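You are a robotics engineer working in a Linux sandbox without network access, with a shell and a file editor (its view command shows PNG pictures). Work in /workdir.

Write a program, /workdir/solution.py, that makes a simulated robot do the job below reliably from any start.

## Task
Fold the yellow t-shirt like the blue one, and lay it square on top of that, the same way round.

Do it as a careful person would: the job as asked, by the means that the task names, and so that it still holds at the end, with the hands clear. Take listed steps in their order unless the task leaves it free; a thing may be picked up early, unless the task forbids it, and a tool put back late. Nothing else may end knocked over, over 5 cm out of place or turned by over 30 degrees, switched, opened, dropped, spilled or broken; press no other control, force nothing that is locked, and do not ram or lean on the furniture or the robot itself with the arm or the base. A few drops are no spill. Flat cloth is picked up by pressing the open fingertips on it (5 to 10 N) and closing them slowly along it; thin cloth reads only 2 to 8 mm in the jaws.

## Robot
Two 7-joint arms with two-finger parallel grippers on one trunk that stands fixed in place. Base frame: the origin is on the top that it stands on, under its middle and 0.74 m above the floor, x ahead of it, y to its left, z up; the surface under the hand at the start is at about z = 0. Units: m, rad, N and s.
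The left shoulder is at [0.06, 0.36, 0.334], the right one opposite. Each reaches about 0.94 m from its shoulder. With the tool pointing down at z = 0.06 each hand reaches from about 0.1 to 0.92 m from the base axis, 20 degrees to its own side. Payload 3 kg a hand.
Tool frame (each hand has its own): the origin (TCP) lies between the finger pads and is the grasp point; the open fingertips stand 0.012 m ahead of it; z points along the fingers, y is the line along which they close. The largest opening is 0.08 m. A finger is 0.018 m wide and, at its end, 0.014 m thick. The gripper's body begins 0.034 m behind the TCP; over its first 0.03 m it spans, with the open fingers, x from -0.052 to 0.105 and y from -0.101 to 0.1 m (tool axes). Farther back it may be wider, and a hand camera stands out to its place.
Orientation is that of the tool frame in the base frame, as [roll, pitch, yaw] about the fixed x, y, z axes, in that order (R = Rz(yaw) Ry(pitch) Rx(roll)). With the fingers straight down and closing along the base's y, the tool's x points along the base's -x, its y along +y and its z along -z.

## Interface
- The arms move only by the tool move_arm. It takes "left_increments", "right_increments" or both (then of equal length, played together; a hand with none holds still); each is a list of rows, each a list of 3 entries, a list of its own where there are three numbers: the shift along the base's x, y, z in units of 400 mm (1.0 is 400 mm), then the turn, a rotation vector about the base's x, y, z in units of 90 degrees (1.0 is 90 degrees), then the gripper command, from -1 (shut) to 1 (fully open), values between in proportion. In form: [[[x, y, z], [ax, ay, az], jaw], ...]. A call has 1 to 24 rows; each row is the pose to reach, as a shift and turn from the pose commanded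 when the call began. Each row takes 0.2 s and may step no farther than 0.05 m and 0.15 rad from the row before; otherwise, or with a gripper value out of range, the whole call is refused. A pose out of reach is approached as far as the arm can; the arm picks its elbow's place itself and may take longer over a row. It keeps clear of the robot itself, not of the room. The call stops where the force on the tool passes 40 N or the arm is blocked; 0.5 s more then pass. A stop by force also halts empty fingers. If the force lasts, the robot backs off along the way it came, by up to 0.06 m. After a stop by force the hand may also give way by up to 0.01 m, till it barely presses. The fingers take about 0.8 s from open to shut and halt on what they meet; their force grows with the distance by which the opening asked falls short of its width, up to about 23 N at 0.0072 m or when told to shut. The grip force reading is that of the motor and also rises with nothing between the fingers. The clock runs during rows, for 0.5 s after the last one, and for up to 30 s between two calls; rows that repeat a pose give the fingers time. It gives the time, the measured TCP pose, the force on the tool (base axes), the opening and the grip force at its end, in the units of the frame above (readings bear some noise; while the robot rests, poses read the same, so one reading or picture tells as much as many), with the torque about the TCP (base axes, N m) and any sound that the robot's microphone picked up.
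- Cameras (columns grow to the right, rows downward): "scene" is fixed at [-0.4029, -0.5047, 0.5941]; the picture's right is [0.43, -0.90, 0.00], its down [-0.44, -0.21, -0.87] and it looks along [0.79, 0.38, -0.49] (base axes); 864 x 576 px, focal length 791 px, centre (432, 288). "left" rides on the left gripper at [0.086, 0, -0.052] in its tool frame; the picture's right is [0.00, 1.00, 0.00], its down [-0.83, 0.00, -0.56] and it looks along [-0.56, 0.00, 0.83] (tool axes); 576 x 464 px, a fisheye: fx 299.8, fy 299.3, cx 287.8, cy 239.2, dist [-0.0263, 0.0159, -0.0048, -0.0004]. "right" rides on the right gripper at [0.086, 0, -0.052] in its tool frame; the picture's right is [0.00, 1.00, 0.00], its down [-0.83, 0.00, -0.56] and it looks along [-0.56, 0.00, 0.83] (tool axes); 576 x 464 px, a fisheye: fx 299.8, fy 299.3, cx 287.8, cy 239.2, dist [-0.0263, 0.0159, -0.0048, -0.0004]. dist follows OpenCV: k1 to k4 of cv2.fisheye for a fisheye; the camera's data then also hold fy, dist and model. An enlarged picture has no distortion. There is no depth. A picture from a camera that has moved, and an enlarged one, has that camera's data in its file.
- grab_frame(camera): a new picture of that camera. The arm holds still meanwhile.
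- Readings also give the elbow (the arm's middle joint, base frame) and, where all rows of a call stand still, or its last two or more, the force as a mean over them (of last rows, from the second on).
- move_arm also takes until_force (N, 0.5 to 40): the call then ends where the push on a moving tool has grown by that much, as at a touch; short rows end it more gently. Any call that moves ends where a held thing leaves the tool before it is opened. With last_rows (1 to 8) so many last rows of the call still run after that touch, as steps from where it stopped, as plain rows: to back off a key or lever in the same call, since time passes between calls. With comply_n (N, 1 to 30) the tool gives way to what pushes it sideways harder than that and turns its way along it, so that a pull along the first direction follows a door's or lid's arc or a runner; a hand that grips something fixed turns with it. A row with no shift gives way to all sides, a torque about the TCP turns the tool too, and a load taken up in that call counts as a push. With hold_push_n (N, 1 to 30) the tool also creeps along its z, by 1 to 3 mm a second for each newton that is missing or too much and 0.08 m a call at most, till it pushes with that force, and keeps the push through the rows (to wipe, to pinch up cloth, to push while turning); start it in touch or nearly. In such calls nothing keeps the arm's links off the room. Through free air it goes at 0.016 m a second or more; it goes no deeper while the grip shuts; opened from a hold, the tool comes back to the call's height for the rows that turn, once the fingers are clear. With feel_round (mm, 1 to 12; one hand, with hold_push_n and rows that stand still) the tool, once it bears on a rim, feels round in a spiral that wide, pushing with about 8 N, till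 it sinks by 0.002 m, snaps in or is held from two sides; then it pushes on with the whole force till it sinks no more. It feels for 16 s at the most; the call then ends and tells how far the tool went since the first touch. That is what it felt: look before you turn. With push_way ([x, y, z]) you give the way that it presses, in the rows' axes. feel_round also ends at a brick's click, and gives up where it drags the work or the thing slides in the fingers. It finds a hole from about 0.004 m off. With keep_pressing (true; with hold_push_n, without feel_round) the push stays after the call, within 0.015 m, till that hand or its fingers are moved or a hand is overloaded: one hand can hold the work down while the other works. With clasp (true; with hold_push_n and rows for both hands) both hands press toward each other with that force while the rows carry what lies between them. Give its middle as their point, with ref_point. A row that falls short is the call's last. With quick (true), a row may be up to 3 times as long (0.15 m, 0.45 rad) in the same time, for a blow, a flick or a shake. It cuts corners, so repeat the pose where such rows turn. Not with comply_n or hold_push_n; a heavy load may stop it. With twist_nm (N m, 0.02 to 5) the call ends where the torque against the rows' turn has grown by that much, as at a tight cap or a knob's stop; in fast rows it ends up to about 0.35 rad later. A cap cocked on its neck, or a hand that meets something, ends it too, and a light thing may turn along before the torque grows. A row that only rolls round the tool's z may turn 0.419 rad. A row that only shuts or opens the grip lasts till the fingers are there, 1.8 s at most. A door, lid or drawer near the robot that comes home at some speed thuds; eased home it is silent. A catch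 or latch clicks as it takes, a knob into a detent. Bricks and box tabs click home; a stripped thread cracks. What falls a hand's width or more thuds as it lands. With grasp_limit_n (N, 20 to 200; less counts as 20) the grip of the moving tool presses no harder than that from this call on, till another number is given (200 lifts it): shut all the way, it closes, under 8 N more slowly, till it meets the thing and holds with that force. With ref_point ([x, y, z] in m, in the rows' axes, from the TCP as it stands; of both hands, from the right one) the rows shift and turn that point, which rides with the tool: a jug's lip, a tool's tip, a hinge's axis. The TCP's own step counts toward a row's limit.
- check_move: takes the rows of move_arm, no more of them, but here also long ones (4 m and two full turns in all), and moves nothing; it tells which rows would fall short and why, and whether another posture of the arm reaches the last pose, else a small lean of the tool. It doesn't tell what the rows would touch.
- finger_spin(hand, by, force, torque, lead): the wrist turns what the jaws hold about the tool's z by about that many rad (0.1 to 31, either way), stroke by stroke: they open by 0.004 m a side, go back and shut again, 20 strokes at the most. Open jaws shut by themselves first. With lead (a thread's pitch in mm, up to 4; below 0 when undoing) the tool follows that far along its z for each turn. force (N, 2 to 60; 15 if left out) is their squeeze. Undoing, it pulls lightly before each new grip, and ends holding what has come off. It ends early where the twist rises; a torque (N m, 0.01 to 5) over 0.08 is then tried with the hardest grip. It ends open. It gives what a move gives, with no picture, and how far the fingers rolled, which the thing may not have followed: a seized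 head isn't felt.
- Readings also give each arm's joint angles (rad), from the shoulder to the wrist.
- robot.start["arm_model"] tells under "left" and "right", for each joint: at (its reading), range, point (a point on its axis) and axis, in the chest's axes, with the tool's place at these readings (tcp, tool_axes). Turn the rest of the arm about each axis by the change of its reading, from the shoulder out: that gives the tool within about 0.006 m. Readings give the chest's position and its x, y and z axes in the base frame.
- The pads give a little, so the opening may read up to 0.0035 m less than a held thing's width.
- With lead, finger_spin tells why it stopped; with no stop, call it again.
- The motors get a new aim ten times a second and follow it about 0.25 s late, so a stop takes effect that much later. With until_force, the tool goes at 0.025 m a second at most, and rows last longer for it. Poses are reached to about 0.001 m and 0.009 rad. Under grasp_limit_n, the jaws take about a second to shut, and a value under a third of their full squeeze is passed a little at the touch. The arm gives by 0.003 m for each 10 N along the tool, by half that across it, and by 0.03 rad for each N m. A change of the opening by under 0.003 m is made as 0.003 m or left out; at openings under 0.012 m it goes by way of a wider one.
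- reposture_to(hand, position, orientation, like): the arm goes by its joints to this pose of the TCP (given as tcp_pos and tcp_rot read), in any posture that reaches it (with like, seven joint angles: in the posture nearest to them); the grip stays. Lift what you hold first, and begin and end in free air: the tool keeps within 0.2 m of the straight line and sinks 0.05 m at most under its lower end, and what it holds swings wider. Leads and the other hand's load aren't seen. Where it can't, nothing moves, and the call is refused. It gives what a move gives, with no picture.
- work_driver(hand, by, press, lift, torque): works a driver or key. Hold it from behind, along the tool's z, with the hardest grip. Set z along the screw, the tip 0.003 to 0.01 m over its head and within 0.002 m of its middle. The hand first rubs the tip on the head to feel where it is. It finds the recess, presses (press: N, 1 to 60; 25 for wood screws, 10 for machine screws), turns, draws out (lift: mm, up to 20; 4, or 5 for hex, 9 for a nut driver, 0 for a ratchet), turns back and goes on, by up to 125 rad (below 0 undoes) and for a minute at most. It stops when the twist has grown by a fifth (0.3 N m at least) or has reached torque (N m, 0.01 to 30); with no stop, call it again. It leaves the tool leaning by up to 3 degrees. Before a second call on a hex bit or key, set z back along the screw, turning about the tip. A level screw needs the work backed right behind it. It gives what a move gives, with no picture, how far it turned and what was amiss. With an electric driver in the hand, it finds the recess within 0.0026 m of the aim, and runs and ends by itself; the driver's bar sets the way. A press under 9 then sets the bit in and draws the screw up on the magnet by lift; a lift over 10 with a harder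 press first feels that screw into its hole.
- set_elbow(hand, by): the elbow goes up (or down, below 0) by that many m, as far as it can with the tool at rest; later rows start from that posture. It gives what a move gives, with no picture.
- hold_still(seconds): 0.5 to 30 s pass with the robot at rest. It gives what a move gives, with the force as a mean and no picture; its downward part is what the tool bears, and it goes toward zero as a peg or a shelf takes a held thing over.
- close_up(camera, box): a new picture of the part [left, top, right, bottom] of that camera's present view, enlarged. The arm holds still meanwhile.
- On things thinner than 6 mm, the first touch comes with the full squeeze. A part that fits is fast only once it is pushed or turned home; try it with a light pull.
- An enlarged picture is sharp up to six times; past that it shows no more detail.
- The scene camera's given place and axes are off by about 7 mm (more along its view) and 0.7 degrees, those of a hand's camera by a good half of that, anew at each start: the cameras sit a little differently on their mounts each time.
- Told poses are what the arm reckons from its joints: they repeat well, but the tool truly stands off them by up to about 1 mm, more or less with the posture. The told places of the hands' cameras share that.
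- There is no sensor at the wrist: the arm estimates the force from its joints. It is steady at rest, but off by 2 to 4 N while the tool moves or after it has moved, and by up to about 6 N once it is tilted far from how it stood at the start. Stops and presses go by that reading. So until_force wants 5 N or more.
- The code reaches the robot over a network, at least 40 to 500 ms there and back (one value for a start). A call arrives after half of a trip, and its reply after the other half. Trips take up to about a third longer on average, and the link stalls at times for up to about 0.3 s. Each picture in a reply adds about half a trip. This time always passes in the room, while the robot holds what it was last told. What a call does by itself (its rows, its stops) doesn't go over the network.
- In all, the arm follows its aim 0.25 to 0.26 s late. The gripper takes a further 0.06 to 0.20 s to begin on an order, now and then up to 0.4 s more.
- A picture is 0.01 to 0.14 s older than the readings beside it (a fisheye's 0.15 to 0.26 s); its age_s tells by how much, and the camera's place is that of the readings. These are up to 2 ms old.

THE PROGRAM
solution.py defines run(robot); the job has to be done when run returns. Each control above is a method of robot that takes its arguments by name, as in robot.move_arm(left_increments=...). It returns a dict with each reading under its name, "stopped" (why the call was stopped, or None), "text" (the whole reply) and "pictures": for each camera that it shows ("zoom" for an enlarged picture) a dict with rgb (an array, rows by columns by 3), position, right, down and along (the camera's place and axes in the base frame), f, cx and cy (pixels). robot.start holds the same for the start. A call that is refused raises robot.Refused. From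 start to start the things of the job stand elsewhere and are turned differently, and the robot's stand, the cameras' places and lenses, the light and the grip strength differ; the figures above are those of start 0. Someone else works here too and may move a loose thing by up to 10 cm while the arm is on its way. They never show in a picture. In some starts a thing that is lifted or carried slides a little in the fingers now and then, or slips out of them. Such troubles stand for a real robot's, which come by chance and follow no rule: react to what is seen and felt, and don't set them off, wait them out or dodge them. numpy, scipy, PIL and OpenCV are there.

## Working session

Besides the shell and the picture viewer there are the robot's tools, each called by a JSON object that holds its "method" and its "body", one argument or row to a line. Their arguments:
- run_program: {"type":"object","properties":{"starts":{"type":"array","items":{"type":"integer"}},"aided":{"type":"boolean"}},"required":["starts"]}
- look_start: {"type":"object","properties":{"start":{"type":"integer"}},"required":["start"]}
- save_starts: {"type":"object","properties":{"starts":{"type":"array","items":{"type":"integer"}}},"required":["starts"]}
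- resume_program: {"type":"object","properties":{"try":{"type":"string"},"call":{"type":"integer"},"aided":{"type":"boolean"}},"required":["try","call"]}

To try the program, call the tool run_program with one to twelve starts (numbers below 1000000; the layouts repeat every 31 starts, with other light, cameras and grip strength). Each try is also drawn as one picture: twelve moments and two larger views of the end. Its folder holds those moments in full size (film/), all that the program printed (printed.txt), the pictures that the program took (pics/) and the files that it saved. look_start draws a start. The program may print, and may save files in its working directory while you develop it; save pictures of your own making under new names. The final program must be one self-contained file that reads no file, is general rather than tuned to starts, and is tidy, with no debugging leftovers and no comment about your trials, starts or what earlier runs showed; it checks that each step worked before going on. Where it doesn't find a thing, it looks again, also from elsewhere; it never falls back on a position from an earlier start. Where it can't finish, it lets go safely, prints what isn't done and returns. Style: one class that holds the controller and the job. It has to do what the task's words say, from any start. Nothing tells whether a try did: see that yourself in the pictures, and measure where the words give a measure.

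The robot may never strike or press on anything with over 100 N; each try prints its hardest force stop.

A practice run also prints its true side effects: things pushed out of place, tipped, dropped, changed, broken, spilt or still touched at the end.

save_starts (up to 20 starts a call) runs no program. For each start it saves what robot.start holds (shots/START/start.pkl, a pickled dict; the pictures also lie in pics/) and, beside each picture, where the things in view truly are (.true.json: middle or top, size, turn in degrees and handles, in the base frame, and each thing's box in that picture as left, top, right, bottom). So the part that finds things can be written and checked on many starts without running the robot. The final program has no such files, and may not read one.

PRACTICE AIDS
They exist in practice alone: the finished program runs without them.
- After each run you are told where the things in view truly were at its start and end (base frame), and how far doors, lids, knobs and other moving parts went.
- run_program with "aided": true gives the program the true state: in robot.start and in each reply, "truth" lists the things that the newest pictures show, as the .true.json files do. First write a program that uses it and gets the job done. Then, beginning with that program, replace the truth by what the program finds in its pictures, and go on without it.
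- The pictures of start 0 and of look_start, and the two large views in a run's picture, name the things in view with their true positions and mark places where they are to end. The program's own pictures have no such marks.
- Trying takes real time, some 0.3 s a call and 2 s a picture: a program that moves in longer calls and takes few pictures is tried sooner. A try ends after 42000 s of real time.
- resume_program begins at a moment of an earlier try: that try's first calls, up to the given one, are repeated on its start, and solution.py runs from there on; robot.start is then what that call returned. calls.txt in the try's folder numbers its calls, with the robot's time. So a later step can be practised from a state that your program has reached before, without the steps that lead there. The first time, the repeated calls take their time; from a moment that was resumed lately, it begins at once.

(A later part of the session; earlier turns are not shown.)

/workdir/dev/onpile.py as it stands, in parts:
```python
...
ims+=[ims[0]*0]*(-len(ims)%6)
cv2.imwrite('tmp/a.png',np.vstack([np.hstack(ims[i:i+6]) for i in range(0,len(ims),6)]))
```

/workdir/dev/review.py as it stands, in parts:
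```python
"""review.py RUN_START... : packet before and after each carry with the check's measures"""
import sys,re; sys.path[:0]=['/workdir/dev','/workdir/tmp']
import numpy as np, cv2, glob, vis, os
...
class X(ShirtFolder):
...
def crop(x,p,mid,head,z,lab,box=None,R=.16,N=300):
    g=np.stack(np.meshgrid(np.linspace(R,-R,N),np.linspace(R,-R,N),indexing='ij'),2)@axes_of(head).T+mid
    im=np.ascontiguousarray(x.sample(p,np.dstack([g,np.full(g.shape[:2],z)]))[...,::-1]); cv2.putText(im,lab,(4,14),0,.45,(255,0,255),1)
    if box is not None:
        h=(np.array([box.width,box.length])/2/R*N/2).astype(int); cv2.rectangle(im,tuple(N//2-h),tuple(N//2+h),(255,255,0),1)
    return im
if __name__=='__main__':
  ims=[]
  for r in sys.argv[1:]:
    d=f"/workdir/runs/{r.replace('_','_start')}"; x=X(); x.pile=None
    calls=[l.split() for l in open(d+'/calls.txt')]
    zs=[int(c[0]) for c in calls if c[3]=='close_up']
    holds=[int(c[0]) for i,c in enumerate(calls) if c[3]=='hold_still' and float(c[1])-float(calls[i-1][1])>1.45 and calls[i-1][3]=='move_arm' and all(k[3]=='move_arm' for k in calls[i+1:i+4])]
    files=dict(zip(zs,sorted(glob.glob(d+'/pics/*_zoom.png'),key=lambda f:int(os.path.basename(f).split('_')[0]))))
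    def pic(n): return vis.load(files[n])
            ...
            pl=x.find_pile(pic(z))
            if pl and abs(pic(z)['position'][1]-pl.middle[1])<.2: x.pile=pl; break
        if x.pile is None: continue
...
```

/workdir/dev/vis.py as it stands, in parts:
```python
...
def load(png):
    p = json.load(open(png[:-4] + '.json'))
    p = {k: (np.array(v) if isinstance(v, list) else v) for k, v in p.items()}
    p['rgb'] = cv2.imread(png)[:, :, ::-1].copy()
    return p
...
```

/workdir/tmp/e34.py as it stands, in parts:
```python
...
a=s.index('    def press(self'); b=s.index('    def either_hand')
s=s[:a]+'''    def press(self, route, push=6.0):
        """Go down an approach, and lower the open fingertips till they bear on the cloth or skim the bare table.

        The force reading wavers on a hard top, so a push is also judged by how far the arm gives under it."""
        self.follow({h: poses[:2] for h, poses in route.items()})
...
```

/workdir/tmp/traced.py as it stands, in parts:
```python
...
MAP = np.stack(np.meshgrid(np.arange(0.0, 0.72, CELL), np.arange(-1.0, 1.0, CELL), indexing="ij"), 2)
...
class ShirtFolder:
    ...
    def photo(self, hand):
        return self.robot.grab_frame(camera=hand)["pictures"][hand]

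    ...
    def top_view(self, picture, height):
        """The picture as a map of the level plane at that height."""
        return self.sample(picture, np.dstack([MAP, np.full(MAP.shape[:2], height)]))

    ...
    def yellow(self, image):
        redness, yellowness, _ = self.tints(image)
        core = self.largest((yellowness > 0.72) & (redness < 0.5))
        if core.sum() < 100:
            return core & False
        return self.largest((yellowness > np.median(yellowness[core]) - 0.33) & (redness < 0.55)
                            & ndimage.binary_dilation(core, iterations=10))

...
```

```bash
cd /workdir; for f in runs/03[2-9]*/log.txt runs/04*/log.txt runs/05*/log.txt; do grep -E "(square|check) " $f | grep -v TROUBLE | sed "s|^|$(echo $f | cut -d/ -f2 | sed s/start//) |" | cut -c1-130; done | tail -90; grep -n -A32 "def square\|def nudge" runs/056_start0/solution.py | cut -c1-170
```

```text
032_31  440.3  2782 square box=[ 0.207 -0.582  0.153  0.215  0.183] shift=[ 0.023 -0.016] turn=-0.076
032_31  461.6  2879 square box=[ 0.22  -0.586  0.122  0.216  0.193] shift=[ 0.011 -0.011] turn=-0.045
032_31  470.4  2885 check front=0.279 offset=[-0.001  0.017] bare=0.011 lowest=[-0.009  0.014]
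032_42  427.9  2374 square box=[ 0.277 -0.419 -0.421  0.207  0.191] shift=[ 0.04  -0.021] turn=-0.126
032_42  453.1  2490 square box=[ 0.283 -0.44  -0.363  0.209  0.204] shift=[ 0.024 -0.007] turn=-0.184
032_42  476.6  2567 square box=[ 0.284 -0.442 -0.429  0.211  0.2  ] shift=[ 0.022 -0.006] turn=-0.118
032_42  498.6  2643 square box=[ 0.289 -0.445 -0.436  0.213  0.203] shift=[ 0.017 -0.006] turn=-0.111
032_43  342.9  1963 square box=[ 0.29  -0.508  0.648  0.207  0.194] shift=[ 0.023 -0.009] turn=-0.094
032_43  362.8  2082 square box=[ 0.307 -0.503  0.561  0.212  0.193] shift=[ 0.006 -0.004] turn=-0.008
032_43  375.2  2093 check front=0.628 offset=[-0.015  0.012] bare=0.0 lowest=[-0.009  0.035]
032_45  394.3  2360 square box=[ 0.275 -0.253  0.112  0.201  0.195] shift=[0.008 0.014] turn=0.066
032_45  411.5  2449 square box=[ 0.279 -0.251  0.128  0.206  0.196] shift=[0.004 0.013] turn=0.05
032_45  430.6  2528 square box=[ 0.28  -0.249  0.159  0.208  0.203] shift=[0.003 0.011] turn=0.019
032_45  438.5  2534 check front=0.217 offset=[-0.019 -0.006] bare=0.027 lowest=[ 0.015 -0.009]
033_40  365.7  2128 square miss=0.014 shift=[-0.004  0.005] turn=0.039
033_40  365.7  2136 check front=0.87 offset=[-0.002  0.004] bare=0.0 rough=0.06300000101327896 miss=0.013 turn=-0.034 size=[0.234 
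033_47  347.6  1990 square miss=0.014 shift=[0.004 0.003] turn=-0.029
033_55  415.5  2584 square miss=0.028 shift=[0.007 0.016] turn=0.126
033_55  442.8  2686 square miss=0.023 shift=[-0.001  0.   ] turn=0.017
034_37  485.1  2966 square miss=0.019 shift=[-0.006  0.019] turn=0.068
034_37  506.8  3082 square miss=0.019 shift=[-0.006  0.009] turn=0.027
034_73  386.6  2396 square miss=0.017 shift=[-0.009 -0.   ] turn=0.079
034_90  416.6  2561 square miss=0.025 shift=[-0.022 -0.009] turn=0.007
034_90  435.9  2712 square miss=0.017 shift=[-0.005 -0.003] turn=0.009
034_91  501.2  3320 square miss=0.014 shift=[0.001 0.005] turn=-0.014
034_91  501.2  3327 check front=0.749 offset=[-0.003  0.003] bare=0.0 rough=0.08399999886751175 miss=0.014 turn=0.014 size=[0.226 
035_104  378.0  2787 square miss=0.024 shift=[-0.002  0.004] turn=0.07
035_64  412.9  3134 square miss=0.028 shift=[-0.001 -0.016] turn=-0.058
035_64  412.9  3141 check front=0.871 offset=[0.001 0.007] bare=0.003 rough=0.06700000166893005 miss=0.028 turn=0.063 size=[0.243 
036_105  412.2  1879 square miss=0.03 shift=[-0.028 -0.013] turn=-0.032
036_105  431.0  1970 square miss=0.038 shift=[-0.008 -0.013] turn=-0.114
036_93  477.1  2281 square miss=0.063 shift=[-0.027 -0.024] turn=0.045
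036_93  500.7  2373 square miss=0.055 shift=[-0.011 -0.012] turn=-0.144
037_137  569.6  4750 square miss=0.031 shift=[ 0.003 -0.006] turn=0.043
037_57  487.5  3855 square miss=0.014 shift=[-0.004  0.008] turn=0.002
037_57  487.5  3863 check front=0.613 offset=[-0.004 -0.007] bare=0.0 rough=0.11299999803304672 miss=0.014 turn=-0.007 size=[0.226
037_62  376.6  3090 square miss=0.018 shift=[-0.007  0.006] turn=0.04
037_62  376.6  3098 check front=0.7 offset=[-0.01   0.009] bare=0.057 rough=0.11599999666213989 miss=0.019 turn=-0.045 size=[0.212
037_65  421.2  3553 square miss=0.013 shift=[-0.001  0.002] turn=0.058
037_65  421.2  3561 check front=0.818 offset=[0.    0.004] bare=0.0 rough=0.08500000089406967 miss=0.013 turn=-0.056 size=[0.236 0
037_69  557.9  4517 square miss=0.022 shift=[-0.001  0.006] turn=0.05
037_71  479.3  4020 square miss=0.018 shift=[-0.007 -0.004] turn=-0.012
037_78  649.5  5046 square miss=0.013 shift=[0.    0.003] turn=-0.007
037_78  649.5  5055 check front=0.87 offset=[0.004 0.   ] bare=0.0 rough=0.0689999982714653 miss=0.013 turn=0.004 size=[0.243 0.19
037_84  447.3  3935 square miss=0.01 shift=[-0.004 -0.003] turn=-0.005
037_84  447.3  3941 check front=0.754 offset=[0.    0.005] bare=0.0 rough=0.06400000303983688 miss=0.01 turn=0.003 size=[0.227 0.1
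037_89  471.9  3860 square miss=0.025 shift=[-0.012  0.012] turn=0.003
037_89  492.1  3984 square miss=0.024 shift=[-0.002  0.01 ] turn=0.093
037_89  492.1  3992 check front=0.698 offset=[ 0.    -0.003] bare=0.0 rough=0.09200000017881393 miss=0.025 turn=-0.094 size=[0.227
054_101  396.9  3001 square miss=0.033 shift=[ 0.005 -0.011] turn=0.08
054_108  348.2  2553 square miss=0.028 shift=[-0.01  -0.012] turn=-0.008
054_108  369.0  2693 square miss=0.03 shift=[-0.016 -0.014] turn=-0.097
054_111  413.2  2912 square miss=0.022 shift=[ 0.001 -0.011] turn=-0.045
054_111  416.4  2920 check front=0.51 offset=[-0.001  0.01 ] bare=0.0 rough=0.09300000220537186 miss=0.022 turn=0.04 size=[0.222 0
054_112  478.9  4116 square miss=0.03 shift=[-0.005 -0.024] turn=-0.097
054_114  374.9  2976 square miss=0.017 shift=[ 0.006 -0.006] turn=0.018
054_114  374.9  2985 check front=0.68 offset=[-0.004  0.015] bare=0.003 rough=0.11400000005960464 miss=0.017 turn=-0.019 size=[0.2
054_116  397.9  2929 square miss=0.012 shift=[0.003 0.005] turn=0.007
054_116  400.3  2939 check front=0.893 offset=[0.002 0.001] bare=0.0 rough=0.09399999678134918 miss=0.014 turn=-0.008 size=[0.221 
054_121  514.5  3258 square miss=0.015 shift=[-0.     0.003] turn=-0.028
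054_136  464.3  3302 square miss=0.03 shift=[-0.021  0.011] turn=-0.072
054_136  481.2  3449 square miss=0.026 shift=[0.003 0.01 ] turn=0.109
054_97  664.9  4671 square miss=0.028 shift=[0.012 0.017] turn=0.033
054_97  664.9  4678 check front=0.662 offset=[-0.001 -0.003] bare=0.009 rough=0.13099999725818634 miss=0.028 turn=-0.033 size=[0.2
054_98  356.4  2664 square miss=0.022 shift=[-0.005 -0.008] turn=-0.051
054_98  356.4  2672 check front=0.823 offset=[-0.001  0.002] bare=0.0 rough=0.08299999684095383 miss=0.022 turn=0.052 size=[0.228 
057_124  364.9  3001 square shift=[0.    0.016]
057_124  364.9  3012 check front=0.646 offset=[0.    0.003] bare=0.02 rough=0.08399999886751175 miss=0.02 turn=-0.072 size=[0.241 
057_124  380.7  3012 REJECT the shirt does not lie square on the pile
057_124  431.7  3230 square shift=[0.002 0.015]
057_124  431.7  3235 check front=0.826 offset=[0.004 0.001] bare=0.02 rough=0.0820000022649765 miss=0.02 turn=-0.079 size=[0.247 0
057_134  403.1  2935 square shift=[-0.011  0.012]
057_134  403.1  2943 check front=0.541 offset=[-0.001 -0.01 ] bare=0.006 rough=0.11999999731779099 miss=0.015 turn=-0.023 size=[0.
057_134  467.0  3189 square shift=[-0.011  0.014]
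057_134  467.0  3195 check front=0.66 offset=[ 0.006 -0.01 ] bare=0.006 rough=0.11500000208616257 miss=0.02 turn=-0.025 size=[0.23
057_152  700.1  5505 square shift=[0.01  0.015]
057_152  700.1  5512 check front=0.431 offset=[-0.01  -0.011] bare=0.012 rough=0.11599999666213989 miss=0.017 turn=-0.036 size=[0.
057_152  755.3  5678 square shift=[0.011 0.016]
057_152  755.3  5684 check front=0.439 offset=[-0.007 -0.008] bare=0.013 rough=0.11299999803304672 miss=0.018 turn=-0.037 size=[0.
057_167  757.0  5078 square shift=[-0.001 -0.006]
057_167  757.0  5085 check front=0.476 offset=[-0.001  0.003] bare=0.0 rough=0.12200000137090683 miss=0.014 turn=-0.044 size=[0.22
057_167  811.6  5250 square shift=[-0.001 -0.006]
057_167  811.6  5256 check front=0.497 offset=[-0.001  0.002] bare=0.0 rough=0.10899999737739563 miss=0.013 turn=-0.045 size=[0.22
1303:    def square_up(self):
1304-        """Draw the shirt on by its fold, if that has stopped short of the pile's end."""
1305-        for _ in range(2):
1306-            _, mask = self.look(PILE_TOP + 0.005)
1307-            shift, miss = self.off_edges(mask)
1308-            middle, turn = self.pile.middle - shift, wrap(self.pile.heading - self.fit_box(mask, self.collar).heading)
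1309-            self.trace("square", miss=miss, shift=shift @ axes_of(self.pile.heading), turn=turn, lines=[self.rim_of(self.bounds(mask, self.pile.heading)), self.rim_o
1310-            out = -along(self.pile.heading - turn)
1311-            if miss < 0.02 or not 0.008 < shift @ out < 0.06:
1312-                return
1313-            grip = Grip(self.end_of(MAP[mask], out).mean(0) - 0.01 * out, out, 0.044, PILE_TOP + 0.004, True, 0.16, 0.002)
1314-            held = grip.place - 0.022 * out
1315-            home = self.pile.middle + axes_of(turn) @ (held - middle) + 0.005 * out
1316-            way = self.and_off([(*(held + share * (home - held)), PILE_TOP + 0.03, share * turn) for share in (0.1, 0.5, 1.0)])
1317-            self.trace("pull", points=[grip.place, home])
1318-            self.put(self.take(*self.either_hand(grip, way)), 0.015)
1319-
1320-    def check(self):
1321-        """See that the shirt lies smooth and square on the blue one, with its collar showing in the middle."""
1322-        picture, mask, box = self.inspect(PILE_TOP - 0.005)
1323-        view, frame = self.top_view(picture, PILE_TOP), -axes_of(box.heading).T
1324-        tips = box.middle + np.percentile((MAP[mask] - box.middle) @ frame[0], 0.1) * frame[0]
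1325-        front, offset = self.neckline(picture, tips - 0.016 * frame[0], frame, PILE_TOP + 0.014, (-1.25, 1.25), 20)
1326-        shading = np.hypot(*np.gradient(cv2.GaussianBlur(self.tints(view)[2], (0, 0), 2)))
1327-        rough = shading[ndimage.binary_erosion(mask, iterations=8) & ((MAP - tips) @ frame[0] > 0.075)].mean()
1328-        blue = ndimage.binary_opening(self.blue(view), iterations=1) & (self.beyond(self.pile, MAP) < 0.05)
1329-        bare = self.beyond(self.bounds(mask, self.pile.heading), MAP[blue]).max(initial=0)
1330-        miss, turn = self.off_edges(mask)[1], wrap(box.heading - self.pile.heading)
1331-        self.trace("check", front=front, offset=offset, bare=bare, rough=rough * 10, miss=miss, turn=turn, size=np.array(self.bounds(mask, box.heading)[2:]))
1332-        if front < 0.31 or abs(offset[1]) > 0.016:
1333-            raise Mess("the collar does not show in the middle")
1334-        if box.length < 0.205 or self.bounds(mask, box.heading).width > 0.21:
1335-            raise Mess("the shirt is not of the blue one's size")
```

```bash
cd /workdir; cat > dev/fails.py <<'EOF'
"""fails.py PATTERN N RUNS : the N zoom pictures before each failure that matches"""
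import sys; sys.path[:0]=['/workdir/dev']
from review import *
def events(r):
    d=f"/workdir/runs/{r.replace('_','_start')}"
    calls=[l.split() for l in open(d+'/calls.txt')]
    zs=[int(c[0]) for c in calls if c[3]=='close_up']
    files=dict(zip(zs,sorted(glob.glob(d+'/pics/*_zoom.png'),key=lambda f:int(os.path.basename(f).split('_')[0]))))
    hs=[(float(c[1])-float(calls[i-1][1]),int(c[0])) for i,c in enumerate(calls) if c[3]=='hold_still' and not (1.5<float(c[1])-float(calls[i-1][1])<3.2 and calls[i-1][3]=='move_arm' and [k[3] for k in calls[i+1:i+4]]==['move_arm']*3 and next((k[3] for k in calls[i+1:] if k[3] in('close_up','grab_frame')),'')=='close_up')]
    lines=[l.strip() for l in open(d+'/printed.txt') if l.startswith('Step')]
    assert len(hs)==len(lines),(r,len(hs),len(lines))
    return calls,files,[(h[1],l) for h,l in zip(hs,lines)]
if __name__=='__main__':
  rows=[]; N=int(sys.argv[2])
  for r in sys.argv[3:]:
    calls,files,ev=events(r); x=X(); last=0
    for h,l in ev:
        if re.search(sys.argv[1],l):
            zs=[z for z in files if last<z<h][-N:]; row=[]
            for z in zs:
                p=vis.load(files[z]); m=x.yellow(x.top_view(p,.004)); c=MAP[m].mean(0) if m.any() else p['position'][:2]
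                R=.3 if N>4 else .24
                row.append(crop(x,p,c,0,.004,'',R=R,N=1800//N)[1800//N//7:-1800//N//7]); cv2.putText(row[-1],f'{r[4:]} {z} {calls[z-1][1]}',(3,12),0,.42,(255,0,255),1)
            row+=[row[0]*0]*(N-len(row)); rows.append(np.hstack(row)); print(r,h,l)
        if not re.search('pinch|too hard|under a hand',l): last=h
  cv2.imwrite('tmp/a.png',np.vstack(rows))
EOF
R=$(for s in 192 193 194 195 196 197 198 199 200 201 202 203; do echo 058_$s; done); python dev/fails.py "lie flat" 9 $R
```

```text
058_192 360 Step fold_side has failed: the shirt does not come to lie flat.
058_193 585 Step fold_side has failed: the shirt does not come to lie flat.
058_193 874 Step fold_side has failed: the shirt does not come to lie flat.
058_197 302 Step fold_side has failed: the shirt does not come to lie flat.
058_197 660 Step fold_side has failed: the shirt does not come to lie flat.
058_197 1151 Step fold_side has failed: the shirt does not come to lie flat.
058_199 117 Step fold_side has failed: the shirt does not come to lie flat.
058_200 127 Step fold_side has failed: the shirt does not come to lie flat.
058_201 295 Step fold_side has failed: the shirt does not come to lie flat.
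```

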